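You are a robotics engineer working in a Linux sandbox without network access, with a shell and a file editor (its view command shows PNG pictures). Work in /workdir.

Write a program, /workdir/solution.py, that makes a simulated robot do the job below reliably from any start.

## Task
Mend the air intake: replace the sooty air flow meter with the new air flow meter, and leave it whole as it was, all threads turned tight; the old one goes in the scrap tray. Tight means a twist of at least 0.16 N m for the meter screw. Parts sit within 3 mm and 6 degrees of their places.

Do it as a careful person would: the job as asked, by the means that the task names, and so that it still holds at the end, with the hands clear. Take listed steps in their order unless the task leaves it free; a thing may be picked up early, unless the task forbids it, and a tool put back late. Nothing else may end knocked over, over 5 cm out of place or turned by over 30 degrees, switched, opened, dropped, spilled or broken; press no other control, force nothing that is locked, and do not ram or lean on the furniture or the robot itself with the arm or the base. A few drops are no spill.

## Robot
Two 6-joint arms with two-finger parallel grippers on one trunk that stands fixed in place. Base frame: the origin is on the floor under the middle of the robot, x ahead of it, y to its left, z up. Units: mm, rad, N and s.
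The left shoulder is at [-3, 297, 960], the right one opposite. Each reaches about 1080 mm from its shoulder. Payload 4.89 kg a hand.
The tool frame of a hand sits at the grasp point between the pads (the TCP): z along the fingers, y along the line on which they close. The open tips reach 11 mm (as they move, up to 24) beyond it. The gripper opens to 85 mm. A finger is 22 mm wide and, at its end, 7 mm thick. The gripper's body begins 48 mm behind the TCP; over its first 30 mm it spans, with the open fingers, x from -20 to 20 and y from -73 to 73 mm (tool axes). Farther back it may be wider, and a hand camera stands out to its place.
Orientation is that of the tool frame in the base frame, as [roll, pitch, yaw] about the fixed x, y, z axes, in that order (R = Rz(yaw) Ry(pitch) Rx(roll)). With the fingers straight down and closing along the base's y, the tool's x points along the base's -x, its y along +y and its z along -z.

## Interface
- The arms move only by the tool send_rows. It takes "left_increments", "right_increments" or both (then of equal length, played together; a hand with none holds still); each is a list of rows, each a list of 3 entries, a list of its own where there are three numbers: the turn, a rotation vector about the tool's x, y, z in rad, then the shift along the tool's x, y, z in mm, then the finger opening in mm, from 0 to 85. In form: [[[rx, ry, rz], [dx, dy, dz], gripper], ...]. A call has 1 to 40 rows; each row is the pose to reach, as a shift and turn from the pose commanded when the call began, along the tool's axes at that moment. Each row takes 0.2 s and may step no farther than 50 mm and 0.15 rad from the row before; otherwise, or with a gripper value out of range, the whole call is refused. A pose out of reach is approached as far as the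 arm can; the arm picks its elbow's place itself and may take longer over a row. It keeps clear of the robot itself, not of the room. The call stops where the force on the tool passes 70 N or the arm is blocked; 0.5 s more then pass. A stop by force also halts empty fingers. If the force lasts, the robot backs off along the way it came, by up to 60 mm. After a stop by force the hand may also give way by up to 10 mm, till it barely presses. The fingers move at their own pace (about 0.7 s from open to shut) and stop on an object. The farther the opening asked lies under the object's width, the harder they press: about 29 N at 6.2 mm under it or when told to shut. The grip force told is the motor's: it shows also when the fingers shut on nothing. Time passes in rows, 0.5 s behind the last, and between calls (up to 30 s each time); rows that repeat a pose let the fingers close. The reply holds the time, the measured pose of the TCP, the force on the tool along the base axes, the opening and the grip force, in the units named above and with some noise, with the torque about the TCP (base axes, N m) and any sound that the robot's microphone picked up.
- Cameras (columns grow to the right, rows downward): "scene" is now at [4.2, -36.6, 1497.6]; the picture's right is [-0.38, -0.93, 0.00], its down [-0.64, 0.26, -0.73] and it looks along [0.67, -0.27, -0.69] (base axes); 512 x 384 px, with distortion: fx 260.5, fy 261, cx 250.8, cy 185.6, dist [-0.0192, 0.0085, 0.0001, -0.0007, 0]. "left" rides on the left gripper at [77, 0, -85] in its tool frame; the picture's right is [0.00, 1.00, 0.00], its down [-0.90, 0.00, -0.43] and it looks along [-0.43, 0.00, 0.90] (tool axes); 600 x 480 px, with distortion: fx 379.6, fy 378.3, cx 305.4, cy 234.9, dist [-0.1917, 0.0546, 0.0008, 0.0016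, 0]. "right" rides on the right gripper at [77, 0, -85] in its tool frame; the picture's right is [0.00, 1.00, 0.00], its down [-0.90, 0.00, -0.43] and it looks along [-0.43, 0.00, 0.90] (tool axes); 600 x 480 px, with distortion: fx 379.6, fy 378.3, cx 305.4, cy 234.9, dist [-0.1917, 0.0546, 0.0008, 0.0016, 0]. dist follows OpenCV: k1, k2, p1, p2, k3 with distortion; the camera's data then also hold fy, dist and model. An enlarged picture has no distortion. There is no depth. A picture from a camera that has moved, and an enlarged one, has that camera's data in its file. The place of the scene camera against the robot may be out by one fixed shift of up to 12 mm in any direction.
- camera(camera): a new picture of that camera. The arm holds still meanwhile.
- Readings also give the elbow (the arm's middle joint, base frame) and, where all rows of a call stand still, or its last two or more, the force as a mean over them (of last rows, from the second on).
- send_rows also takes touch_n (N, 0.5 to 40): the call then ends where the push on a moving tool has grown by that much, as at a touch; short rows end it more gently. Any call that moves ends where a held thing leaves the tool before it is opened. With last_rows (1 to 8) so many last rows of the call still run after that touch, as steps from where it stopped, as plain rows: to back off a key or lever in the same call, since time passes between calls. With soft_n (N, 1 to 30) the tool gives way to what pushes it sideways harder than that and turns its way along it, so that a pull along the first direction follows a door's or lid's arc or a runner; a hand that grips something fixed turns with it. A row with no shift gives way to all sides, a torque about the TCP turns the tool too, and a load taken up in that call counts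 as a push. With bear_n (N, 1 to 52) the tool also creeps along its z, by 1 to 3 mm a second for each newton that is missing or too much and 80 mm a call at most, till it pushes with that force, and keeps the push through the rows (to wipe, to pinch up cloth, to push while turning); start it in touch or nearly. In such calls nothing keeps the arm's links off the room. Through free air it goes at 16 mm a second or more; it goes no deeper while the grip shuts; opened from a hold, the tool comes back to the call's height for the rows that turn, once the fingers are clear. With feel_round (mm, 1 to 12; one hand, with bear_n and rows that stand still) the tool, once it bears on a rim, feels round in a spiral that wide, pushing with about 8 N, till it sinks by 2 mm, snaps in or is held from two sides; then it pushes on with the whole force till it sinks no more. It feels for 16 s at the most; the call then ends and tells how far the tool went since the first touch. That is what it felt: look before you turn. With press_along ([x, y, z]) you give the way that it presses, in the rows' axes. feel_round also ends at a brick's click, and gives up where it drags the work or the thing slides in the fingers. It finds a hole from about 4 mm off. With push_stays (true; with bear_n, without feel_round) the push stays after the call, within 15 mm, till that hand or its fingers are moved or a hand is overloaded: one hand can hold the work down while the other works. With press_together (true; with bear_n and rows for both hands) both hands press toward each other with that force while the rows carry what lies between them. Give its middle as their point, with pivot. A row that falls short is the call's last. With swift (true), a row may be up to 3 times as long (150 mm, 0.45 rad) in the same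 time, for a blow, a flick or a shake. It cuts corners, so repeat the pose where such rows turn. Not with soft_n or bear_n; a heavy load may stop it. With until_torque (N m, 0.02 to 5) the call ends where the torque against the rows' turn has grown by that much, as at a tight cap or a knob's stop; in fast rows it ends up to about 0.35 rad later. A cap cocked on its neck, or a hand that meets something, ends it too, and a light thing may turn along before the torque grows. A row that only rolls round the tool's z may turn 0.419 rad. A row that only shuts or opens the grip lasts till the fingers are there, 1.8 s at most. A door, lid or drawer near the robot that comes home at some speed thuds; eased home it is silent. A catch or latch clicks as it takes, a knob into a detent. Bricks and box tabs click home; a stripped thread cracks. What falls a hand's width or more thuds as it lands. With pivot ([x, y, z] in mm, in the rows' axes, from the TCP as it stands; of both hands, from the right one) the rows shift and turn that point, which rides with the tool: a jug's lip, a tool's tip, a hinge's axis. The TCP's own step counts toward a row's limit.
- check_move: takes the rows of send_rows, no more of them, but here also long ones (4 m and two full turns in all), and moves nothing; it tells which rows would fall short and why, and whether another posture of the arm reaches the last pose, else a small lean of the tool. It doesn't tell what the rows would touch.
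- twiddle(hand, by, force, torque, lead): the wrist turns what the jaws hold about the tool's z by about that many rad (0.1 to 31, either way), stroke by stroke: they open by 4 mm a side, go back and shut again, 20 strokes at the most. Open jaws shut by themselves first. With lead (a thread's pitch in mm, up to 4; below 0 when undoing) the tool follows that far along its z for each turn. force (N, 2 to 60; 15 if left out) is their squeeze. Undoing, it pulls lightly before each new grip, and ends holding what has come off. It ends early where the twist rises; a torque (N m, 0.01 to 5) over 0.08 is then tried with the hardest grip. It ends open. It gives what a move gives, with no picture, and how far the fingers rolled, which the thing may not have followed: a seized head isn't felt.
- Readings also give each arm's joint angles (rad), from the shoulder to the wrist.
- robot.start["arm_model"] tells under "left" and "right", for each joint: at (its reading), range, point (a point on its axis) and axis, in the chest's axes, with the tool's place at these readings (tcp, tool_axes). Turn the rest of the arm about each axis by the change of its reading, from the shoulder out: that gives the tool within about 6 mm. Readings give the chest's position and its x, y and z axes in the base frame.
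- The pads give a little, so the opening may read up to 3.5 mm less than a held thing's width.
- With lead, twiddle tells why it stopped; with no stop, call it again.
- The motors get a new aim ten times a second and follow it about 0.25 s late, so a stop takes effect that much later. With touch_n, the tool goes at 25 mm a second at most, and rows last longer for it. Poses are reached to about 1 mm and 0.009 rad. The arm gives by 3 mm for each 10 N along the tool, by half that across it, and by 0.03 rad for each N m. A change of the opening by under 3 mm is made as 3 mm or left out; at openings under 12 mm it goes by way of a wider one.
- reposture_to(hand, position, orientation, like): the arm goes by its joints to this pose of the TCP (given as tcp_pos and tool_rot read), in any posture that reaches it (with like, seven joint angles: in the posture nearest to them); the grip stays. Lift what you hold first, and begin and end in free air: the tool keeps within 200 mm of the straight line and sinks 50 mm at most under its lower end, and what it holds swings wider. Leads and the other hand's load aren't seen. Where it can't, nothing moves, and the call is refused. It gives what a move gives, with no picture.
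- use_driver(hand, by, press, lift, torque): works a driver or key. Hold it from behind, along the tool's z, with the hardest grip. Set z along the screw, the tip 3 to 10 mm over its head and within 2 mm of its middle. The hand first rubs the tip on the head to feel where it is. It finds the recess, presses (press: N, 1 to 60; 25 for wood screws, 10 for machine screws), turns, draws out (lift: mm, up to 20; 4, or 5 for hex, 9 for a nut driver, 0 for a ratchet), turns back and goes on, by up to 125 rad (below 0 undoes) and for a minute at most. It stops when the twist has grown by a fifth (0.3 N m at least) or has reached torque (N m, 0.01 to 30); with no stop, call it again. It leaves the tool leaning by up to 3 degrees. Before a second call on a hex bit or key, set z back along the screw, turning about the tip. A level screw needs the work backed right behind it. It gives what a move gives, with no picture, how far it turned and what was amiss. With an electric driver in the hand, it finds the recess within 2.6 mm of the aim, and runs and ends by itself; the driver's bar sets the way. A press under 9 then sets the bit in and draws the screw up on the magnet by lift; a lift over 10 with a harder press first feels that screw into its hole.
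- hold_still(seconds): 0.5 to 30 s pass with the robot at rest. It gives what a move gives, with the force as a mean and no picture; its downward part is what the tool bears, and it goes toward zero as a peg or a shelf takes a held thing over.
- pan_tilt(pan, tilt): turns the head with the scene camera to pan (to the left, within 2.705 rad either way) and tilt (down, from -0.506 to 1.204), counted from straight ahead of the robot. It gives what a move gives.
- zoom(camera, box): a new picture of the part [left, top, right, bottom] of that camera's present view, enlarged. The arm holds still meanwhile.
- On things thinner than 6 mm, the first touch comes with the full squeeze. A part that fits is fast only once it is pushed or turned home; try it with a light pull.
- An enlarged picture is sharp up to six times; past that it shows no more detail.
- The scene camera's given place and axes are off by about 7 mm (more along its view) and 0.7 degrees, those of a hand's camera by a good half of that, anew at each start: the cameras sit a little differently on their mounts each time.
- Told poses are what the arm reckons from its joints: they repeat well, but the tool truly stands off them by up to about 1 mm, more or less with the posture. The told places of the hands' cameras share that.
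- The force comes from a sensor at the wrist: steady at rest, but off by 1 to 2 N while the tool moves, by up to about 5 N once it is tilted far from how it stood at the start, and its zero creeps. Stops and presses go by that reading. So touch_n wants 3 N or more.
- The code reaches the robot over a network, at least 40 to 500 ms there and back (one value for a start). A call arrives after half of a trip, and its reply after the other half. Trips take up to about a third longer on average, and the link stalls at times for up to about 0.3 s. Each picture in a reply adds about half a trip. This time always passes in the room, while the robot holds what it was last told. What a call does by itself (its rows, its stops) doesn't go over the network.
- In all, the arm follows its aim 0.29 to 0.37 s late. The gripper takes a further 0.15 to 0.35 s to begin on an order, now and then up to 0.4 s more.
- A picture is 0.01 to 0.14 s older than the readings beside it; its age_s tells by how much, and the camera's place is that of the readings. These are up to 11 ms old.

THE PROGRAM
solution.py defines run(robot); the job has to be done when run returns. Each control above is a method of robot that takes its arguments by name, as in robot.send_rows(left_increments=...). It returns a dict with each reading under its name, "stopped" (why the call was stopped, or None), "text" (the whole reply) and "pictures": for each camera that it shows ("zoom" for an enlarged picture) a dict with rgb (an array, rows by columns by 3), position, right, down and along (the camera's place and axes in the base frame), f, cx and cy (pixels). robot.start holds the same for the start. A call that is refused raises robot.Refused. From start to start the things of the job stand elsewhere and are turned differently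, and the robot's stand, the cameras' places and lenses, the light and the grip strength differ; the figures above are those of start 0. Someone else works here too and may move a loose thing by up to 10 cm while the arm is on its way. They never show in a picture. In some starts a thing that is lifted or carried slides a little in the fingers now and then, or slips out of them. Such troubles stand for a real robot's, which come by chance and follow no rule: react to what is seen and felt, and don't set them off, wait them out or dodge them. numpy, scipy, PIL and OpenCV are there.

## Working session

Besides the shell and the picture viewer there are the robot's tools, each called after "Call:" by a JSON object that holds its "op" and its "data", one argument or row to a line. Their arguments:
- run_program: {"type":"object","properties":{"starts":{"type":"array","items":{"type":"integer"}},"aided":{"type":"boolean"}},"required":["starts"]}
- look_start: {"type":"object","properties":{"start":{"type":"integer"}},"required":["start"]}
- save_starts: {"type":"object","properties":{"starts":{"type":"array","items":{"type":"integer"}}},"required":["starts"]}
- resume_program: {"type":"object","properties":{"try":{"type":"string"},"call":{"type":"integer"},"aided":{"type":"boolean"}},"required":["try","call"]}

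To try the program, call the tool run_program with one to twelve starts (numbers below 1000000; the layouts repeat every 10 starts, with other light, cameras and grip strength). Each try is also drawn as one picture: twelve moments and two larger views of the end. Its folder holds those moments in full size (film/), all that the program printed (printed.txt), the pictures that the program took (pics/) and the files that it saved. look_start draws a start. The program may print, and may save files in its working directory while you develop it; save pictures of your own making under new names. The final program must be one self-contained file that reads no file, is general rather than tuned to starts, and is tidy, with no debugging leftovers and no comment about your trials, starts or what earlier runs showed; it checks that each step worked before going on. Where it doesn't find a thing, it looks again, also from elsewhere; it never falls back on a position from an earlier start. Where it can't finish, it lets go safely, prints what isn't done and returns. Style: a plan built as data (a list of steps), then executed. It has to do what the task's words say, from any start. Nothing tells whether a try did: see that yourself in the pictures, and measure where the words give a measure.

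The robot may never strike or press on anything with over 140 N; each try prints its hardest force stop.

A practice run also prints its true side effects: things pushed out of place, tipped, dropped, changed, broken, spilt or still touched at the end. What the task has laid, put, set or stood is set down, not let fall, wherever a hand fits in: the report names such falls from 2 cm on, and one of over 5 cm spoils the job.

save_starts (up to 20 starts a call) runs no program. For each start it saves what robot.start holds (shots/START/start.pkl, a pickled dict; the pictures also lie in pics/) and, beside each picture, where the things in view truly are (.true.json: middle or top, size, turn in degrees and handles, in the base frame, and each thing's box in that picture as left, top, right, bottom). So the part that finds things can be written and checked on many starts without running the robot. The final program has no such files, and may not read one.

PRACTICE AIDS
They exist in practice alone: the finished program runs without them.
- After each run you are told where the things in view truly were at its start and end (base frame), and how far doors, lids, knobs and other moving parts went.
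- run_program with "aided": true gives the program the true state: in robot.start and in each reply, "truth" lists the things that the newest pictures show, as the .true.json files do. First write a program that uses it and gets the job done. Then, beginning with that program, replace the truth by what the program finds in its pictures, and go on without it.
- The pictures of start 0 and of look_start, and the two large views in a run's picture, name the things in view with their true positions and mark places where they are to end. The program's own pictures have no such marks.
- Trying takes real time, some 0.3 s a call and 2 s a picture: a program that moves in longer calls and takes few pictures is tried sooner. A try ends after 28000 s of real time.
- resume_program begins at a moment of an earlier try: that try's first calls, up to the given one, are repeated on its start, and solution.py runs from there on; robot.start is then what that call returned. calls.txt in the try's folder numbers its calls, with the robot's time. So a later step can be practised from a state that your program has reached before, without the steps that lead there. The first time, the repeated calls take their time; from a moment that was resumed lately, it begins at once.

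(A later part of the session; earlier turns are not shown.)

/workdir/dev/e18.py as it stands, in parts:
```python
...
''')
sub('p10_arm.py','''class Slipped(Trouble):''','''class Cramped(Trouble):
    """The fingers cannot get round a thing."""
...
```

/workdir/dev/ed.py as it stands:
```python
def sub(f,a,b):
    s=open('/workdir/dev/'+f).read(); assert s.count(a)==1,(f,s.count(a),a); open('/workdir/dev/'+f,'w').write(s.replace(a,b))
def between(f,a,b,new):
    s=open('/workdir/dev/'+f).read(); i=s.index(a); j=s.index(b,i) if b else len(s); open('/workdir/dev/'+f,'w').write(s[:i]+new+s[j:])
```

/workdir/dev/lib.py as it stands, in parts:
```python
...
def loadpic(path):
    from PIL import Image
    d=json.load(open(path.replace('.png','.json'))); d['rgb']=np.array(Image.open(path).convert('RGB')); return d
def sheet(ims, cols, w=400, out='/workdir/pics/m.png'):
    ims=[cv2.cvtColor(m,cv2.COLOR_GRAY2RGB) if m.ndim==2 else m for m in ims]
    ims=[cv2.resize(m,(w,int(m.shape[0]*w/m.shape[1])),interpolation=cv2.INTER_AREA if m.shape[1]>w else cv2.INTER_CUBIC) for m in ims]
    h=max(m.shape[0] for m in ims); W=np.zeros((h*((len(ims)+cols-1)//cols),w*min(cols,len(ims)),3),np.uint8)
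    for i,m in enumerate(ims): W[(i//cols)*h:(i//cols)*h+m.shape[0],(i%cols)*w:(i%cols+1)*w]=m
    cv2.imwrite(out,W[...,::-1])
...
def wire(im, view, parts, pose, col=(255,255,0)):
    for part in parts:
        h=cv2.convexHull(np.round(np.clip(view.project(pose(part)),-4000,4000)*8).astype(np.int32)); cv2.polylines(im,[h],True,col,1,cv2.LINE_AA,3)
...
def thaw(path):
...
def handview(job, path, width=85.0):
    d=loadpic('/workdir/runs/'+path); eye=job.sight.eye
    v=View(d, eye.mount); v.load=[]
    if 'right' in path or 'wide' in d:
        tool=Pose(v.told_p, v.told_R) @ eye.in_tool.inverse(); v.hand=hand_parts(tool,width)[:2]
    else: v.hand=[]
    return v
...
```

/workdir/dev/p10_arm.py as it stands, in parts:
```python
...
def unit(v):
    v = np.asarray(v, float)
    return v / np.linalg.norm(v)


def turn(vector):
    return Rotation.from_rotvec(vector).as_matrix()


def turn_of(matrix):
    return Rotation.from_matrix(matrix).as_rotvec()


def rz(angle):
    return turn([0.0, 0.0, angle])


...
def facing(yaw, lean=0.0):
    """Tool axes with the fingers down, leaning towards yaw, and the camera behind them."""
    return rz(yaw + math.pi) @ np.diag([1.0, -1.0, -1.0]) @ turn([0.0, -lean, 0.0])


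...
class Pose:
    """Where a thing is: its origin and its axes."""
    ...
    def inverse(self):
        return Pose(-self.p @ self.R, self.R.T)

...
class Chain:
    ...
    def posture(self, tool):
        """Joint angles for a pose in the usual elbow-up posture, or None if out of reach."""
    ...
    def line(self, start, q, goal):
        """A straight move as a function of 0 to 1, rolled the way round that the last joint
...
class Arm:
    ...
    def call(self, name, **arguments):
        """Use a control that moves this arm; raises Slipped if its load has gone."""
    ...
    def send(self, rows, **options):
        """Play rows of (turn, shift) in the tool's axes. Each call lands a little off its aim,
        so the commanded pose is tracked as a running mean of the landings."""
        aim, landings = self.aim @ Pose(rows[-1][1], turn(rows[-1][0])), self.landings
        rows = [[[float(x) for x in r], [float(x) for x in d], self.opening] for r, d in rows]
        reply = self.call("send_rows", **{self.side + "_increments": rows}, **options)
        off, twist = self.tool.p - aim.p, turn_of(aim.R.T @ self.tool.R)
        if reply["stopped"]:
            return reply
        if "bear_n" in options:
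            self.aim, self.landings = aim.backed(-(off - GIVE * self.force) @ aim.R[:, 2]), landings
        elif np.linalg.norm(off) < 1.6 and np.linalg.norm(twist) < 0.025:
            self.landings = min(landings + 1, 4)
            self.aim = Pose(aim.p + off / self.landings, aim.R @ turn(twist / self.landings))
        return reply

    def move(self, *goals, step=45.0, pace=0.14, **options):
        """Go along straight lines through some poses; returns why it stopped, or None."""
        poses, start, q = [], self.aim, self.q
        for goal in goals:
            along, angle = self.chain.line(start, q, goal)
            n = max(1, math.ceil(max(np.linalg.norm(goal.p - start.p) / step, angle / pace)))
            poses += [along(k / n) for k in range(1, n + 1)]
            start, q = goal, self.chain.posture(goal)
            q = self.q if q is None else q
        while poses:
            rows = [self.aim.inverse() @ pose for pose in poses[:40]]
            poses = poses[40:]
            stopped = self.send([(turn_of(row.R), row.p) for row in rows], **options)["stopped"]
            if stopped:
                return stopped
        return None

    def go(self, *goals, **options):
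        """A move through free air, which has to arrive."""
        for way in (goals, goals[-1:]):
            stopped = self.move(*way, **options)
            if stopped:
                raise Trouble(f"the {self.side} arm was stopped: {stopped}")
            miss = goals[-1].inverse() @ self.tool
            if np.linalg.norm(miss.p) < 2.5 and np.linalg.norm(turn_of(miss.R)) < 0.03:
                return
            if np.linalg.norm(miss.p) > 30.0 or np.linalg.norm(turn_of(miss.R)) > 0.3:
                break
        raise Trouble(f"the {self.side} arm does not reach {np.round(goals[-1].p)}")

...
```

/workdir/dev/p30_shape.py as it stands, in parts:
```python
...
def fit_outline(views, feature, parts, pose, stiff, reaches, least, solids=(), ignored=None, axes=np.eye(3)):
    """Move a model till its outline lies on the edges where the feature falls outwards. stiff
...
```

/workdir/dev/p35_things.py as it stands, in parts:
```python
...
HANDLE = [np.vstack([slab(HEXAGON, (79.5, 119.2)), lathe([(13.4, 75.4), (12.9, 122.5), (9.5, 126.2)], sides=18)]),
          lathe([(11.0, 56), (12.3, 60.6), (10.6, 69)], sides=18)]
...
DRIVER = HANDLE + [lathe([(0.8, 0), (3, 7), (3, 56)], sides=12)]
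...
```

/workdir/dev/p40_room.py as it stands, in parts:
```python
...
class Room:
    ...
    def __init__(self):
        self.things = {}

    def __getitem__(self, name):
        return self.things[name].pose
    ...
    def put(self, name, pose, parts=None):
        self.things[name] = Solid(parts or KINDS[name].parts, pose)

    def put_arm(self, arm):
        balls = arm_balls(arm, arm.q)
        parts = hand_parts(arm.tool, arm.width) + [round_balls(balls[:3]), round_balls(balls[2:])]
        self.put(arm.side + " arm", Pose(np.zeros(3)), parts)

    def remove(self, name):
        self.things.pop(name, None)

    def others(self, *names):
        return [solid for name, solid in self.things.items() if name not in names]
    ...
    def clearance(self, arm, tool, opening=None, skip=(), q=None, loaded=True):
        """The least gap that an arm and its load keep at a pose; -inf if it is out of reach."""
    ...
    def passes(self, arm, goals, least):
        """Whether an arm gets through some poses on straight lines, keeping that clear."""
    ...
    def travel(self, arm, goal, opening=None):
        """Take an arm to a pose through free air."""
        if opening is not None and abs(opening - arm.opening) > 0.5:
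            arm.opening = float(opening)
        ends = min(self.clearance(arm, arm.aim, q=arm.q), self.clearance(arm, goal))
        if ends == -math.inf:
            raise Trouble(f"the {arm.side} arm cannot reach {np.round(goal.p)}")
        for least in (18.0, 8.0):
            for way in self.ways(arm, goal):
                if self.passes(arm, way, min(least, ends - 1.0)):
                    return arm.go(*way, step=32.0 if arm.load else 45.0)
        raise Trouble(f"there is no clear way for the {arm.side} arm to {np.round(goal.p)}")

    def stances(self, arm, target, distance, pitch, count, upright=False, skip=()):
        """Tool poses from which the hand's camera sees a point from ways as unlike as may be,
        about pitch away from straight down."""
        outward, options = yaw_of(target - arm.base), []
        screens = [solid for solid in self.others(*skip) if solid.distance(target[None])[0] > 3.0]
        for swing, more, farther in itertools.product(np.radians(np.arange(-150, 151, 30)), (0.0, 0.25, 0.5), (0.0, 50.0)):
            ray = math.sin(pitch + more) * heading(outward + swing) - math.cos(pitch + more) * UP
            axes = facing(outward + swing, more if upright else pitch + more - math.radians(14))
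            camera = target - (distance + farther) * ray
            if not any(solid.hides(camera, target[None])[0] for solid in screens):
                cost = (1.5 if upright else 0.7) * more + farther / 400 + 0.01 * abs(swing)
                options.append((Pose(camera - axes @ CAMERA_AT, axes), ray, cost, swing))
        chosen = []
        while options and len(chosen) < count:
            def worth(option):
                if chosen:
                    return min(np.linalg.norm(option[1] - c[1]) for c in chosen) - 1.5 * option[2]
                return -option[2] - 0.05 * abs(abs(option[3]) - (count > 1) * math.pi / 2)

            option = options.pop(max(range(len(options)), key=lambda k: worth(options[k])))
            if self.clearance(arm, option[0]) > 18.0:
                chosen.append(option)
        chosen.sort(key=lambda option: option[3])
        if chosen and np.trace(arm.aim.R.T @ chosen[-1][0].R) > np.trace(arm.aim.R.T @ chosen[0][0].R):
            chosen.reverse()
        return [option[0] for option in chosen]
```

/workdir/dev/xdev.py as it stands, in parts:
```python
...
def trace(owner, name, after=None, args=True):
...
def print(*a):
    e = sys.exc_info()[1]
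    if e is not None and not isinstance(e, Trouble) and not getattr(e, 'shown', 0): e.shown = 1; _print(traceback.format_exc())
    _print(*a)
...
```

```bash
cd /workdir/dev; cat p25_eye.py; sed -n 1,280p p30_shape.py
```

```text
class Eye:
    """A camera of the robot; arm is the arm that carries it, if any."""

    def __init__(self, robot, name, arm=None):
        self.robot, self.name, self.arm = robot, name, arm
        self.mount = np.zeros(6)
        self.wide = View(robot.start["pictures"][name], self.mount)
        if arm:
            self.in_tool = arm.tool.inverse() @ Pose(self.wide.told_p, self.wide.told_R)

    def view(self, picture):
        view = View(picture, self.mount)
        arm = self.arm
        view.hand = hand_parts(arm.tool, arm.width)[:2] if arm else []
        view.load = [(arm.tool @ arm.load.in_hand)(part) for part in arm.load.parts] if arm and arm.load else []
        return view

    def picture(self):
        picture = self.robot.camera(camera=self.name)["pictures"][self.name]
        self.wide = View(picture, self.mount)
        return self.view(picture)

    def look(self, target, half):
        """An enlarged picture of what lies within half mm of target."""
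        wide = self.wide
        if self.arm:
            camera = self.arm.tool @ self.in_tool
            wide.told_p, wide.told_R = camera.p, camera.R
        wide.remount(self.mount)
        angles = np.linspace(0, 2 * math.pi, 12, endpoint=False)
        ray = unit(target - wide.p)
        right = unit(np.cross(wide.R[:, 1], ray))
        rim = target + half * (np.outer(np.cos(angles), right) + np.outer(np.sin(angles), np.cross(ray, right)))
        pixels = wide.project(rim)
        low, high = pixels.min(axis=0), pixels.max(axis=0)
        extent = np.minimum(np.maximum(high - low, wide.size / 8), wide.size)
        low = np.clip((low + high - extent) / 2, 0, wide.size - extent)
        box = [float(x) for x in np.r_[low, low + extent]]
        return self.view(self.robot.zoom(camera=self.name, box=box)["pictures"]["zoom"])


# ---------------------------------------------------------------- shapes and their outlines

def block(x, y, z, edge=0.0):
    """Corners of a box, given by its three ranges, with its edges rounded off."""
    corners = np.array([[a, b, c] for a in x for b in y for c in z], float)
    if not edge:
        return corners
    inward = np.sign(corners.mean(axis=0) - corners) * edge
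    bevels = np.array([[0, 1, 1], [1, 0, 1], [1, 1, 0], [1, 0.3, 0.3], [0.3, 1, 0.3], [0.3, 0.3, 1]])
    return (corners[:, None] + inward[:, None] * bevels).reshape(-1, 3)


def lathe(profile, x=0.0, y=0.0, sides=24):
    """A round solid about an upright axis, from (radius, height) pairs."""
    a = np.linspace(0, 2 * math.pi, sides, endpoint=False)
    return np.vstack([np.c_[x + r * np.cos(a), y + r * np.sin(a), np.full(sides, z)] for r, z in profile])


def slab(corners, z):
    return np.array([[x, y, h] for x, y in corners for h in z], float)


class Solid:
    """Convex parts at a pose in the room."""

    def __init__(self, parts, pose):
        self.pose, self.parts = pose, [pose(part) for part in parts]
        self.faces = [np.unique(ConvexHull(part).equations.round(4), axis=0) for part in self.parts]

    def distance(self, points):
        """How far points are outside, never overstated; below 0 inside."""
        return np.min([(points @ f[:, :3].T + f[:, 3]).max(axis=-1) for f in self.faces], axis=0)

    def hides(self, eye, points):
        hidden = np.zeros(points.shape[:-1], bool)
        for f in self.faces:
            rate = (points - eye) @ f[:, :3].T
            at = -(f[:, :3] @ eye + f[:, 3]) / np.where(rate == 0, 1e-9, rate)
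            enter, leave = np.where(rate < 0, at, 0.0).max(axis=-1), np.where(rate >= 0, at, 1.0).min(axis=-1)
            hidden |= enter < np.minimum(leave, 0.995)
        return hidden


def skin(parts, gap):
    """Points spread over a model's corners and edges, about gap apart."""
    points = []
    for part in parts:
        for a, b in itertools.combinations(part[ConvexHull(part).vertices], 2):
            points.append(np.linspace(a, b, 2 + int(np.linalg.norm(a - b) / gap)))
    points = np.vstack(points)
    points = points[Solid(parts, Pose(np.zeros(3))).distance(points) > -0.8]
    chosen, far = [], np.linalg.norm(points - points.mean(axis=0), axis=1)
    while far.max() > gap or not chosen:
        chosen.append(points[far.argmax()])
        far = np.minimum(far if len(chosen) > 1 else np.inf, np.linalg.norm(points - chosen[-1], axis=1))
    return np.array(chosen)


def paint(view, parts, shrink=1):
    """The mask that convex parts (in room coordinates) cover in a view, made smaller by shrink."""
    mask = np.zeros((int(view.size[1]) // shrink, int(view.size[0]) // shrink), np.uint8)
    for part in parts:
        part = part[(part - view.p) @ view.R[:, 2] > 10.0]
        if len(part):
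            pixels = np.clip((view.project(part) + 0.5) / shrink - 0.5, -4000, 4000)
            cv2.fillConvexPoly(mask, cv2.convexHull(np.round(pixels * 8).astype(np.int32)), 1, shift=3)
    return mask


def outline(view, parts, pose, gap, ignored):
    """Points of the model that form its outline in a view, with their outward normals there."""
    placed = [pose(part) for part in parts]
    cover = paint(view, placed) | ignored
    points, normals = [np.zeros((0, 3))], [np.zeros((0, 2))]
    for world in placed:
        pixels = view.project(world)
        hull = cv2.convexHull(pixels.astype(np.float32), returnPoints=False)[:, 0]
        hull = np.r_[hull, hull[0]]
        edges = np.diff(pixels[hull], axis=0)
        lengths = np.linalg.norm(edges, axis=1) + 1e-9
        ends = np.cumsum(lengths)
        along = np.arange(gap / 2, min(ends[-1], 6000.0), gap)
        k = np.searchsorted(ends, along)
        s = (1 - (ends[k] - along) / lengths[k])[:, None]
        points.append(world[hull[k]] * (1 - s) + world[hull[k + 1]] * s)
        normals.append(edges[k][:, ::-1] * [1, -1] / lengths[k][:, None])
    points, normals = np.vstack(points), np.vstack(normals)
    inside = view.shows(points, 5.0)
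    points, normals = points[inside], normals[inside]
    outside = np.round(view.project(points) + 2.5 * normals).astype(int)
    free = cover[outside[:, 1], outside[:, 0]] == 0
    return points[free], normals[free]


def find_edges(image, pixels, normals, reach, least):
    """Offsets along the normals to the best fall of the image, and whether there is one."""
    steps = np.arange(-math.ceil(reach) - 2, math.ceil(reach) + 3, dtype=float)
    lines = (pixels[:, None] + normals[:, None] * steps[None, :, None]).astype(np.float32)
    profile = cv2.remap(image, lines, None, cv2.INTER_LINEAR, borderMode=cv2.BORDER_REPLICATE)
    fall = profile[:, :-2] - profile[:, 2:]
    steps = steps[1:-1]
    best = (fall * np.exp(-0.5 * (steps / (reach + 1)) ** 2))[:, 1:-1].argmax(axis=1) + 1
    rows = np.arange(len(best))
    before, peak, after = fall[rows, best - 1], fall[rows, best], fall[rows, best + 1]
    shift = np.clip((after - before) / np.maximum(4 * peak - 2 * before - 2 * after, 1e-6), -0.5, 0.5)
    return steps[best] + shift, peak > least


def fit_outline(views, feature, parts, pose, stiff, reaches, least, solids=(), ignored=None, axes=np.eye(3)):
    """Move a model till its outline lies on the edges where the feature falls outwards. stiff
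    holds the expected errors (turns about and shifts along axes; 0 locks one), reaches the search
    widths in mm. Returns the pose and the share of the outline that found its edge."""
    stiff = np.array(stiff, float)
    free = stiff > 0
    images = [feature(view) for view in views]
    ignored = ignored or [0] * len(views)
    first, total, share = pose, np.zeros(6), 0.0
    for reach in reaches:
        rows, misses, count = [np.zeros((0, 6))], [np.zeros(0)], 0
        for view, image, mask in zip(views, images, ignored):
            scale = view.scale(pose.p)
            world, normals = outline(view, parts, pose, max(3.0, 0.4 * scale), mask)
            for solid in solids:
                seen = ~solid.hides(view.p, world)
                world, normals = world[seen], normals[seen]
            if not len(world):
                continue
            pixels = view.project(world)
            offsets, good = find_edges(image, pixels, normals, max(1.5, reach * scale), least)
            pull = np.stack([((view.project(world + 0.1 * e) - pixels) * normals).sum(axis=1) for e in np.eye(3)], -1)
            rows.append((np.c_[np.cross(world - pose.p, pull) @ axes, pull @ axes] * 10 / scale)[good])
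            misses.append(offsets[good] / scale)
            count += len(world)
        J, miss = np.vstack(rows)[:, free], np.concatenate(misses)
        if len(miss) < 8:
            return first, 0.0
        width = max(reach / 3, 0.5 / scale, 0.1)
        hold, step = (3 * width / stiff[free]) ** 2, np.zeros(free.sum())
        for _ in range(6):
            weight = 1 / (1 + ((miss - J @ step) / width) ** 2)
            step = np.linalg.solve(J.T @ (J * weight[:, None]) + np.diag(hold),
                                   J.T @ (miss * weight) - hold * total[free])
        share = np.sum(np.abs(miss - J @ step) < max(0.4, 1.2 / scale)) / count
        total[free] += step
        full = np.zeros(6)
        full[free] = step
        pose = Pose(pose.p + axes @ full[3:], turn(axes @ full[:3]) @ pose.R)
    return pose, share


def blobs(image, levels, least, most):
    """Outlines of the patches that stand by each of the levels above the image's median."""
    areas = []
    for level in np.median(image) + np.array(levels):
        mask = cv2.morphologyEx((image > level).astype(np.uint8), cv2.MORPH_OPEN, np.ones((2, 2), np.uint8))
        for contour in cv2.findContours(mask, cv2.RETR_LIST, cv2.CHAIN_APPROX_SIMPLE)[0]:
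            area, middle = cv2.contourArea(contour, True), contour[:, 0].mean(axis=0)
            if contour.min() < 2 or np.any(contour[:, 0].max(axis=0) > np.array(image.shape[::-1]) - 3):
                continue
            if least < -area < most and not any(abs(area / a - 1) < 0.06 and np.abs(middle - m).max() < 8 for a, m in areas):
                areas.append((area, middle))
                yield contour


def centroid(mask):
    m = cv2.moments(mask, True)
    return np.array([m["m10"], m["m01"]]) / max(m["m00"], 1.0), m["m00"]


def lay_on_blob(view, contour, parts, level, period, convex):
    """The upright pose at which a model best covers a blob, and how well it does (0 to 1).
    The model's origin is on the given level; with none, the blob's size tells it."""
    shrink = 2 if cv2.contourArea(contour) > 1200 else 1
    blob = np.zeros((int(view.size[1]) // shrink, int(view.size[0]) // shrink), np.uint8)
    cv2.fillPoly(blob, [(cv2.convexHull(contour) if convex else contour) * 8 // shrink], 1, shift=3)
    pixel, area = centroid(blob)
    corners = np.vstack(parts)
    middle = (corners.min(axis=0) + corners.max(axis=0)) / 2
    ray = view.rays(pixel * shrink)
    if ray[2] > -0.2:
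        return None, 0.0
    distance = 600.0 if level is None else (level + middle[2] - view.p[2]) / ray[2]

    def lay(yaw, distance):
        aim = pixel
        for step in range(3):
            ray = view.rays(aim * shrink)
            if level is not None:
                distance = (level + middle[2] - view.p[2]) / min(ray[2], -0.1)
            pose = Pose(view.p + distance * ray - rz(yaw) @ middle, rz(yaw))
            mask = paint(view, [pose(part) for part in parts], shrink)
            painted, covered = centroid(mask)
            if not covered or (step == 0 and level is not None and not 0.4 < covered / area < 2.5):
                return 0.0, yaw, distance, pose
            aim, distance = aim + pixel - painted, distance * math.sqrt(covered / area)
        both = cv2.countNonZero(mask & blob)
        return both / (covered + area - both), yaw, distance, pose

    best = (0.0, 0.0, distance, None)
    for yaw in np.arange(0.0, period - 0.01, math.pi / 8):
        best = max(best, lay(yaw, best[2]), key=lambda b: b[0])
    for step in (0.2, 0.1, 0.05) if best[0] > 0.5 else ():
        best = max(best, lay(best[1] - step, best[2]), lay(best[1] + step, best[2]), key=lambda b: b[0])
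    return best[3], best[0]


def spot(view, image, levels, parts, level, period, fits=lambda pose: True, convex=True, least=0.7):
    """The upright pose of a model that best explains some bright blob of the image, or None."""
    best = (least, None)
    for contour in blobs(image, levels, 60, image.size / 3):
        pose, score = lay_on_blob(view, contour, parts, level, period, convex)
        if score > best[0] and fits(pose):
            best = (score, pose)
    return best[1]


def silhouette(view, image, around, size, ignored):
    """The patches near a point on which the image stands out from the background."""
    rows, columns = np.indices(image.shape)
    pixel = view.project(around)
    near = (np.hypot(columns - pixel[0], rows - pixel[1]) < size * view.scale(around)) & (ignored == 0)
    if near.sum() < 100:
        return np.zeros(image.shape, np.uint8)
    low, high = np.percentile(image[near], [45, 85])
    mask = cv2.morphologyEx(((image > 0.6 * low + 0.4 * high) & (ignored == 0)).astype(np.uint8),
                            cv2.MORPH_OPEN, np.ones((3, 3), np.uint8))
    labels, count = ndimage.label(mask)
    weights = np.bincount(labels[near], minlength=count + 1) * (np.arange(count + 1) > 0)
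    return ndimage.binary_fill_holes((weights > 0.25 * weights.max())[labels]).astype(np.uint8)


def search_poses(views, feature, parts, around, solids, ignored):
    """The likeliest poses of a thing that may lie any way near a point, from its silhouettes in
    several views. solids are what it can neither enter nor be seen through."""
    points = skin(parts, 8.0)
    middle = points.mean(axis=0)
    points, size = points - middle, np.linalg.norm(points - middle, axis=1).max()
    masks = [silhouette(view, feature(view), around, size, mask) for view, mask in zip(views, ignored)]
    if not all(mask.any() for mask in masks):
        return []
    around = meet([(view, centroid(mask)[0]) for view, mask in zip(views, masks)])[0]

    pitch, n = size / 14, 22
    grid = around + pitch * np.moveaxis(np.mgrid[-n:n + 1, -n:n + 1, -n:n + 1], 0, -1).reshape(2 * n + 1, -1, 3)
    outside = sum(np.clip(-solid.distance(grid), 0, None) for solid in solids)
    for view, mask, unknown in zip(views, masks, ignored):
        away = view.sample(cv2.distanceTransform(1 - (mask | unknown), cv2.DIST_L2, 3), grid) / view.scale(around)
        for solid in solids:
            away[solid.hides(view.p, grid)] = 0.0
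        outside = np.maximum(outside, away)
    outside = ndimage.gaussian_filter(outside.reshape([2 * n + 1] * 3), 0.5)
    field = np.stack([outside, *np.gradient(outside, pitch)], -1)

    turns = Rotation.random(900, random_state=1).as_matrix()
    shifts = np.zeros((len(turns), 1, 3))
    for step in range(24):
        arms = points @ turns.transpose(0, 2, 1)
        cells = np.clip(np.round((arms + shifts) / pitch).astype(int) + n, 0, 2 * n)
        values = field[cells[..., 0], cells[..., 1], cells[..., 2]]
        cost, push = (values[..., 0] ** 2).mean(axis=1), -values[..., 1:] * values[..., :1]
        shifts += 2.5 * push.mean(axis=1, keepdims=True)
        turns = turn(4.0 * np.cross(arms, push).mean(axis=1) / size ** 2) @ turns
        if step in (7, 15):
            keep = np.argsort(cost)[:len(cost) // 3]
            turns, shifts = turns[keep], shifts[keep]

    small = [mask[2::4, 2::4][:mask.shape[0] // 4, :mask.shape[1] // 4] for mask in masks]
    ranked = []
    for R, shift, miss in zip(turns, shifts[:, 0], cost):
        pose = Pose(around + shift - R @ middle, R)
        covered = [(paint(view, [pose(part) for part in parts], 4) & mask).sum() / max(mask.sum(), 1)
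                   for view, mask in zip(views, small)]
        ranked.append((np.mean(covered) - 0.1 * math.sqrt(miss), pose))
    poses = []
    for _, pose in sorted(ranked, key=lambda r: -r[0]):
        if all(np.linalg.norm(turn_of(pose.R.T @ other.R)) > 0.5 for other in poses):
            poses.append(pose)
    return poses[:3]
```

```bash
cd /workdir/dev; cat p20_view.py
```

```text
# ---------------------------------------------------------------- pictures

class View:
    """A picture with its camera. mount (turn, shift in the camera's axes) corrects the told pose."""

    def __init__(self, picture, mount):
        self.rgb = np.ascontiguousarray(picture["rgb"]).astype(np.uint8)
        self.told_p = np.array(picture["position"], float)
        axes = np.array([picture["right"], picture["down"], picture["along"]], float).T
        self.told_R = Rotation.from_matrix(axes).as_matrix()
        self.focal = np.array([picture["f"], picture.get("fy", picture["f"])], float)
        self.centre = np.array([picture["cx"], picture["cy"]], float)
        dist = picture.get("dist")
        self.dist = np.zeros(5) if dist is None else np.array(dist, float)
        self.size = np.array(self.rgb.shape[1::-1], float)
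        self.remount(mount)

    def remount(self, mount):
        self.p = self.told_p + self.told_R @ mount[3:]
        self.R = self.told_R @ turn(mount[:3])

    def project(self, points):
        local = (np.asarray(points, float) - self.p) @ self.R
        depth = np.maximum(local[..., 2], 1.0)
        x, y = local[..., 0] / depth, local[..., 1] / depth
        if self.dist.any():
            k1, k2, p1, p2, k3 = self.dist
            r2 = np.minimum(x * x + y * y, 2.5)
            gain = 1 + r2 * (k1 + r2 * (k2 + r2 * k3))
            x, y = (x * gain + 2 * p1 * x * y + p2 * (r2 + 2 * x * x),
                    y * gain + p1 * (r2 + 2 * y * y) + 2 * p2 * x * y)
        return np.stack([x, y], -1) * self.focal + self.centre

    def rays(self, pixels):
        pixels = np.asarray(pixels, float)
        xy = (pixels.reshape(-1, 2) - self.centre) / self.focal
        if self.dist.any():
            xy = cv2.undistortPoints(xy[:, None], np.eye(3), self.dist)[:, 0]
        rays = np.c_[xy, np.ones(len(xy))] @ self.R.T
        return (rays / np.linalg.norm(rays, axis=1, keepdims=True)).reshape(pixels.shape[:-1] + (3,))

    def on_level(self, pixels, z):
        rays = self.rays(pixels)
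        return self.p + rays * ((z - self.p[2]) / np.minimum(rays[..., 2], -1e-3))[..., None]

    def scale(self, point):
        """Pixels for each mm at that point."""
        return self.focal[0] / max((np.asarray(point) - self.p) @ self.R[:, 2], 1.0)

    def shows(self, points, margin=2.0):
        pixels = self.project(points)
        return np.all((pixels > margin) & (pixels < self.size - 1 - margin), axis=-1)

    def sample(self, image, points):
        """Values of an image of this view at a 2-D array of points in the room."""
        pixels = self.project(points).astype(np.float32)
        return cv2.remap(image, pixels, None, cv2.INTER_LINEAR, borderMode=cv2.BORDER_REPLICATE)

    def logs(self):
        """Logarithms of red, green and blue, so that steps count alike in light and shadow."""
        return np.log(cv2.GaussianBlur(self.rgb.astype(np.float32), (0, 0), 0.9) + 8.0)


def brightness(view):
    return view.logs.mean(axis=2)


def darkness(view):
    return -brightness(view)


def whiteness(view):
    return view.logs.min(axis=2)


def warmth(view):
    return view.logs[..., 0] - view.logs[..., 2]


def redness(view):
    return view.logs[..., 0] - view.logs[..., 1]


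def greenness(view):
    return view.logs[..., 1] - (view.logs[..., 0] + view.logs[..., 2]) / 2


def blackness(view):
    """High on dark, colourless things; the bench stays low even where it lies in shadow."""
    return 5.0 - brightness(view) - 2.0 * warmth(view)


def greyness(view):
    """Like blackness, but high on black things even where they shine."""
    return darkness(view) - 4.0 * warmth(view)


def drabness(view):
    """High on dark, dull things, also against the red tray."""
    return darkness(view) - 2.0 * redness(view)


def level_grid(centre, half, pitch):
    """A square of points on the level of centre; rows run along y, columns along x."""
    steps = np.arange(-half, half + pitch / 2, pitch)
    x, y = np.meshgrid(steps, steps)
    return np.asarray(centre, float) + np.stack([x, y, 0 * x], -1)


def meet(sightings):
    """The point nearest to the rays (view, pixel), and how far the worst ray misses it."""
    A, b, parts = np.zeros((3, 3)), np.zeros(3), []
    for view, pixel in sightings:
        ray = view.rays(pixel)
        across = np.eye(3) - np.outer(ray, ray)
        A, b = A + across, b + across @ view.p
        parts.append((across, view.p))
    point = np.linalg.lstsq(A, b, rcond=None)[0]
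    return point, max(np.linalg.norm(across @ (point - p)) for across, p in parts)


def round_scores(view, image, centre, half, inner, outer):
    """For level points about centre, how far the image within the inner radii stands above all
    four quarters of the band between the outer radii. Returns the points and their scores."""
    pitch = inner[1] / 10
    n = math.ceil(outer[1] / pitch)
    grid = level_grid(centre, half + n * pitch, pitch)
    patch = view.sample(image, grid)
    y, x = np.mgrid[-n:n + 1, -n:n + 1] * pitch
    r = np.hypot(x, y)

    def mean(where):
        return cv2.filter2D(patch, -1, (where / where.sum()).astype(np.float32))[n:-n, n:-n]

    band = (r >= outer[0]) & (r <= outer[1])
    quarters = [mean(band & side) for side in (x > abs(y), x < -abs(y), y > abs(x), y < -abs(x))]
    scores = mean((r >= inner[0]) & (r <= inner[1])) - (np.max(quarters, axis=0) + np.mean(quarters, axis=0)) / 2
    grid = grid[n:-n, n:-n]
    return grid, np.where(view.shows(grid), scores, -1.0)


def trace_circle(view, image, centre, radius, reach, ridge=False):
    """Fit a level circle, within reach of a guess, to the edge where the image falls outwards,
    or to its ridge. Returns its centre, its radius and the share of the rim that lies on it."""
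    angles = np.linspace(0, 2 * math.pi, 72, endpoint=False)
    spokes = np.stack([np.cos(angles), np.sin(angles), 0 * angles], -1)
    centre, share = np.array(centre, float), 0.0
    for span in (reach, max(reach / 2.5, 0.5)):
        steps = radius + np.linspace(-span, span, 41)
        values = view.sample(image, centre + spokes[:, None] * steps[None, :, None])
        values = ndimage.gaussian_filter1d(values, 1.0, axis=1)
        peaks = values - values.min(axis=1, keepdims=True) if ridge else -np.gradient(values, axis=1)
        weight = np.clip(peaks - 0.6 * peaks.max(axis=1, keepdims=True), 0, None) + 1e-12
        weight *= np.abs(np.arange(41) - peaks.argmax(axis=1)[:, None]) <= 10
        rim = spokes[:, :2] * ((weight * steps).sum(axis=1) / weight.sum(axis=1))[:, None]
        tolerance = max(0.08, 0.5 / view.scale(centre))
        fit = least_squares(lambda x: np.linalg.norm(rim - x[:2], axis=1) - x[2], [0.0, 0.0, radius],
                            loss="cauchy", f_scale=tolerance)
        centre, radius = centre + [fit.x[0], fit.x[1], 0.0], fit.x[2]
        share = np.mean(np.abs(fit.fun) < 2 * tolerance)
    return centre, radius, share


def find_hole(view, guess, radius, reach, contrast=0.3):
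    """The middle of a dark round hole on the level of the guess, or None."""
    image = darkness(view)
    grid, scores = round_scores(view, image, guess, reach, (0, 0.9 * radius), (1.1 * radius, 1.4 * radius))
    best = np.unravel_index(scores.argmax(), scores.shape)
    if scores[best] < contrast:
        return None
    centre, found, share = trace_circle(view, image, grid[best], radius, 0.25 * radius)
    return centre if share > 0.6 and abs(found / radius - 1) < 0.12 else None


def fit_mount(sightings, marks, apart):
    """The camera's error on its mount and the places of two level marks, that far apart, from
    sightings (view, number of the mark, pixel). Also returns the misses in mm."""
    spread = np.array([0.005] * 3 + [2.5] * 3)

    def misses(x):
        a, b = places = x[6:].reshape(2, 3)
        out = [0.1 * x[:6] / spread, [3 * (np.linalg.norm(a - b) - apart), 3 * (a[2] - b[2])]]
        for view, k, pixel in sightings:
            view.remount(x[:6])
            out.append((view.project(places[k]) - pixel) / view.scale(places[k]))
        return np.concatenate(out)

    fit = least_squares(misses, np.r_[np.zeros(6), np.ravel(marks)], x_scale=np.r_[spread, np.ones(6)])
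    return fit.x[:6], fit.x[6:].reshape(2, 3), np.abs(misses(fit.x)[8:])
```

```bash
cd /workdir/dev; cat > t30.py <<'EOF'
from lib import *
job=thaw('032_start58/state7.pkl')
ims=[]
for name in ('103_zoom','138_zoom'):
    v=handview(job,f'032_start58/pics/{name}.png',27.0)
    d=loadpic(f'/workdir/runs/032_start58/pics/{name}.png'); print({k:d[k] for k in d if k!='rgb'})
    # tool pose from camera position: zoom has its own axes, so use the told position and upright tool
    yaw=None
    w=job.sight.eye.in_tool
    # recover tool from wide axes is not possible; approximate by in-hand target direction
    import itertools
    tgt=np.array([0.89,0.59,104.26-90]); ray=unit(tgt-w.p)
    # solve yaw
    best=min(((np.linalg.norm(facing(y)@ray-v.told_R[:,2]),y) for y in np.radians(np.arange(0,360,0.1))))
    R=facing(best[1]); tool=Pose(v.told_p-R@w.p,R); print(best,tool)
    noted=Pose([0.89,0.59,104.26],turn([0,math.pi,0]))
    res=[]
    for tilt,z,tw in itertools.product((0,-0.2,0.2,-0.4,0.4),(0,8),(0,math.pi/6)):
        st=tool@Pose([0,0,z],turn([0,tilt,0]))@noted@Pose(np.zeros(3),rz(tw))
        p,s=fit_outline([v],greenness,HANDLE,st,[0.01,0.15,0.01,12,0.5,5],(8,5,3,2,1,0.6),0.05,axes=tool.R)
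        res.append((s,tilt,z,tw,tool.inverse()@p))
    res.sort(key=lambda r:-r[0])
    for r in res[:6]: print(r)
    im=v.rgb.copy(); wire(im,v,DRIVER,tool@res[0][4]); ims.append(im)
sheet(ims,2,600)
EOF
python3 t30.py
```

```text
{'position': [480.6, 71.6, 974.6], 'right': [0.0549, 0.9985, 0.0011], 'down': [0.9038, -0.0501, 0.4251], 'along': [0.4246, -0.0223, -0.9051], 'f': 622.4, 'cx': 319.1, 'cy': 99.2, 'age_s': 0.033}
(np.float64(0.21162385799409417), np.float64(6.223844112611779)) P([557.059  66.945 889.5  ] y176.6 t180.0)
(np.float64(0.7222222222222222), 0, 8, 0, P([  1.993   0.946 105.037] y179.7 t179.2))
(np.float64(0.7185185185185186), 0.2, 8, 0, P([  2.007   0.94  105.025] y179.7 t179.2))
(np.float64(0.7148148148148148), 0.2, 0, 0, P([  2.      0.942 105.01 ] y179.7 t179.2))
(np.float64(0.7111111111111111), 0, 0, 0, P([  1.961   0.925 104.984] y179.7 t179.2))
(np.float64(0.5647058823529412), -0.2, 8, 0, P([ -2.524   0.742 107.791] y-179.8 t178.1))
(np.float64(0.5588235294117647), 0.2, 8, 0.5235987755982988, P([  3.397   0.636 107.593] y150.1 t176.9))
{'position': [643.3, -0.5, 971.8], 'right': [-0.7112, -0.703, 0.0026], 'down': [-0.6322, 0.6411, 0.4351], 'along': [-0.3075, 0.3078, -0.9004], 'f': 623.1, 'cx': 318.6, 'cy': 102.9, 'age_s': 0.042}
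(np.float64(0.20065307719490907), np.float64(2.3492131731843675)) P([589.595  54.12  886.7  ] y-45.4 t180.0)
(np.float64(0.42045454545454547), 0, 0, 0, P([  0.497   0.748 111.888] y-179.8 t169.7))
(np.float64(0.41947565543071164), 0.2, 0, 0.5235987755982988, P([  7.638   0.483 113.635] y148.6 t161.5))
(np.float64(0.38076923076923075), 0, 0, 0.5235987755982988, P([ -5.15    0.836 112.589] y149.9 t175.0))
(np.float64(0.32971014492753625), 0.2, 0, 0, P([ 10.919   0.682 109.527] y-179.9 t164.1))
(np.float64(0.308411214953271), -0.2, 8, 0, P([-21.361   0.581 122.166] y179.7 t174.2))
(np.float64(0.30097087378640774), -0.4, 8, 0.5235987755982988, P([-44.58    0.593 100.251] y147.4 t155.1))
```

View /workdir/pics/m.png

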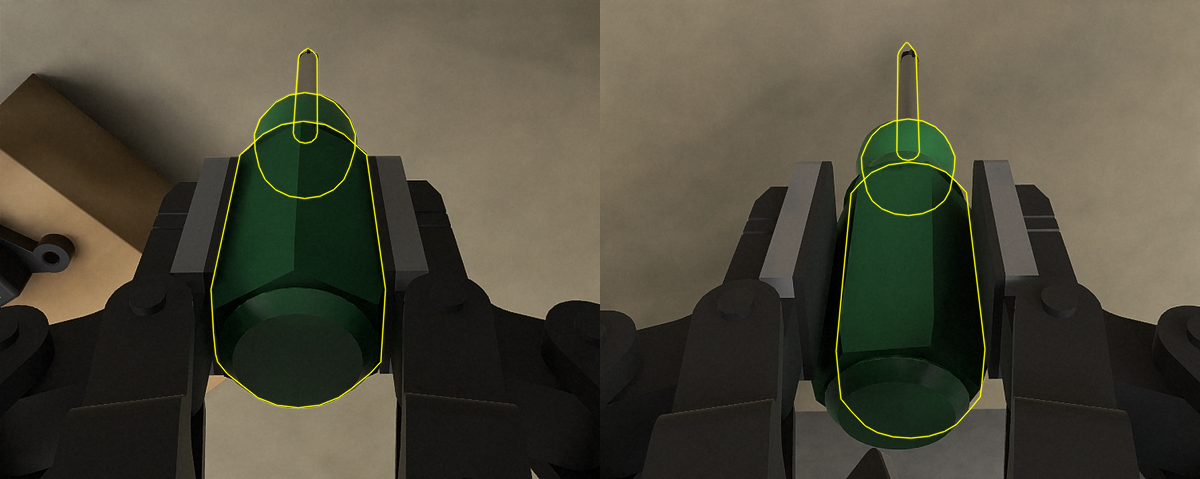

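```bash
cd /workdir/dev; cat > t30.py <<'EOF'
from lib import *
job=thaw('032_start58/state7.pkl')
ims=[]
for name in ('103_zoom','138_zoom'):
    v=handview(job,f'032_start58/pics/{name}.png',27.0)
    tool=Pose(v.told_p,v.told_R)@job.sight.eye.in_tool.inverse()
    noted=Pose([0.89,0.59,104.26],turn([0,math.pi,0]))
    res=[]; t0=time.time()
    for tilt,x,z,tw in itertools.product((0,-0.2,0.2),(0,-12,12),(0,8),(0,math.pi/6)):
        st=tool@Pose([x,0,z],turn([0,tilt,0]))@noted@Pose(np.zeros(3),rz(tw))
        p,s=fit_outline([v],greenness,HANDLE,st,[0.01,0.15,0.01,12,0.5,5],(8,5,3,2,1,0.6),0.05,axes=tool.R)
        res.append((round(s,2),tilt,x,z,tw,tool.inverse()@p))
    res.sort(key=lambda r:-r[0]); print(time.time()-t0)
    for r in res[:6]: print(r)
    im=v.rgb.copy(); wire(im,v,DRIVER,tool@res[0][-1]); ims.append(im)
sheet(ims,2,600)
EOF
python3 t30.py
```

```text
0.20507121086120605
(np.float64(0.75), 0.2, -12, 0, 0, P([  1.015   0.358 104.645] y179.7 t179.4))
(np.float64(0.74), 0, 0, 0, 0, P([  1.007   0.364 104.645] y179.8 t179.4))
(np.float64(0.74), 0, 0, 8, 0, P([  1.032   0.363 104.683] y179.8 t179.4))
(np.float64(0.74), 0.2, 0, 0, 0, P([  1.033   0.347 104.648] y179.7 t179.4))
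(np.float64(0.74), 0.2, 0, 8, 0, P([  1.037   0.356 104.666] y179.7 t179.4))
(np.float64(0.74), 0.2, -12, 8, 0, P([  1.037   0.359 104.671] y179.7 t179.4))
0.18507695198059082
(np.float64(0.68), 0, -12, 0, 0.5235987755982988, P([  1.454   0.613 107.434] y149.7 t172.1))
(np.float64(0.67), 0.2, -12, 0, 0.5235987755982988, P([  1.567   0.62  107.483] y149.7 t172.0))
(np.float64(0.47), 0, -12, 0, 0, P([ -0.64    0.564 105.604] y-179.7 t175.0))
(np.float64(0.46), 0, 0, 0, 0.5235987755982988, P([  2.76    0.341 113.095] y149.4 t168.0))
(np.float64(0.44), 0, -12, 8, 0.5235987755982988, P([  4.236   0.297 116.766] y148.9 t164.3))
(np.float64(0.43), 0.2, 0, 0, 0, P([  5.541   0.259 109.589] y-179.7 t166.8))
```

View /workdir/pics/m.png

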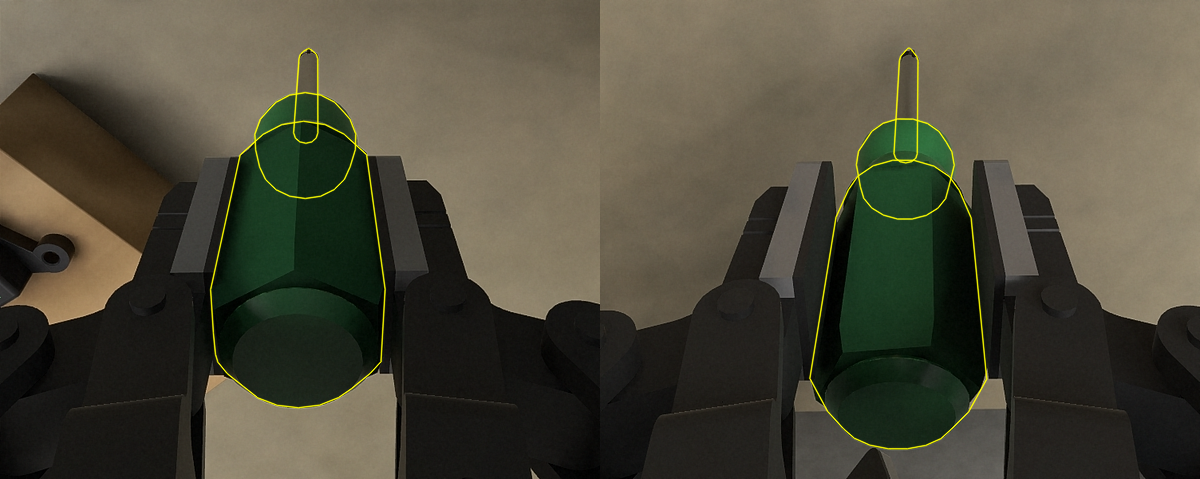

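```bash
cd /workdir/dev; cat ed.py; cat > e19.py <<'EOF'
from ed import *
between('p10_arm.py','    def move(self, *goals','    def go(self, *goals','''    def path(self, goals, step, pace):
        """Poses on straight lines through some goals, at most step mm and pace rad apart."""
        poses, start, q = [], self.aim, self.q
        for goal in goals:
            along, angle = self.chain.line(start, q, goal)
            n = max(1, math.ceil(max(np.linalg.norm(goal.p - start.p) / step, angle / pace)))
            poses += [along(k / n) for k in range(1, n + 1)]
            start, q = goal, self.chain.posture(goal)
            q = self.q if q is None else q
        return poses

    def rows_to(self, poses):
        return [(turn_of(row.R), row.p) for row in (self.aim.inverse() @ pose for pose in poses)]

    def increments(self, rows):
        return {self.side + "_increments": [[[float(x) for x in r], [float(x) for x in d], self.opening] for r, d in rows]}

    def reaches(self, goals):
        """Whether the robot, which keeps clear of itself, would let the arm through some poses."""
        try:
            reply = self.robot.check_move(**self.increments(self.rows_to(self.path(goals, 90.0, 0.35)[:40])))
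        except self.robot.Refused:
            return False
        return "would fall short" not in reply["text"]

    def move(self, *goals, step=45.0, pace=0.14, **options):
        """Go along straight lines through some poses; returns why it stopped, or None."""
        poses = self.path(goals, step, pace)
        for first in range(0, len(poses), 40):
            stopped = self.send(self.rows_to(poses[first:first + 40]), **options)["stopped"]
            if stopped:
                return stopped
        return None

''')
sub('p10_arm.py','''        rows = [[[float(x) for x in r], [float(x) for x in d], self.opening] for r, d in rows]
        reply = self.call("send_rows", **{self.side + "_increments": rows}, **options)
''','''        reply = self.call("send_rows", **self.increments(rows), **options)
''')
sub('p40_room.py','''        self.things = {}

''','''        self.things, self.barred = {}, []

''')
sub('p40_room.py','''        self.put(arm.side + " arm", Pose(np.zeros(3)), parts)
''','''        self.put(arm.side + " arm", Pose(np.zeros(3)), parts)

    def is_barred(self, tool):
        """Whether a tool pose is much like one that an arm has failed to get to."""
        return any(np.linalg.norm(tool.p - other.p) < 25.0 and np.trace(tool.R.T @ other.R) > 2.96 for other in self.barred)
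''')
sub('p40_room.py','''                if self.passes(arm, way, min(least, ends - 1.0)):
                    return arm.go(*way, step=32.0 if arm.load else 45.0)
''','''                if self.passes(arm, way, min(least, ends - 1.0)) and arm.reaches(way):
                    return arm.go(*way, step=32.0 if arm.load else 45.0)
        self.barred.append(goal)
''')
sub('p40_room.py','''            if self.clearance(arm, option[0]) > 18.0:''','''            if not self.is_barred(option[0]) and self.clearance(arm, option[0]) > 18.0:''')
EOF
python3 e19.py; grep -n "stances(" p*.py
```

```text
def sub(f,a,b):
    s=open('/workdir/dev/'+f).read(); assert s.count(a)==1,(f,s.count(a),a); open('/workdir/dev/'+f,'w').write(s.replace(a,b))
def between(f,a,b,new):
    s=open('/workdir/dev/'+f).read(); i=s.index(a); j=s.index(b,i) if b else len(s); open('/workdir/dev/'+f,'w').write(s[:i]+new+s[j:])
p40_room.py:130:    def stances(self, arm, target, distance, pitch, count, upright=False, skip=()):
p50_sight.py:52:        for tool in self.room.stances(self.arm, target, distance, math.radians(pitch), count, upright, skip):
p50_sight.py:139:        for tool in self.room.stances(self.arm, target, 330.0, math.radians(20), 2):
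p50_sight.py:190:            for tool in self.room.stances(self.arm, rough([0, 0, top]), 270.0, math.radians(20), 2, skip=(name,)):
p50_sight.py:228:            for tool in self.room.stances(self.arm, guess, 175.0, math.radians(pitch), count, True, ("new meter", "old meter")):
p50_sight.py:301:            for tool in self.room.stances(self.arm, centre + 60.0 * UP, 330.0, math.radians(12), 2, skip=(name,)):
```

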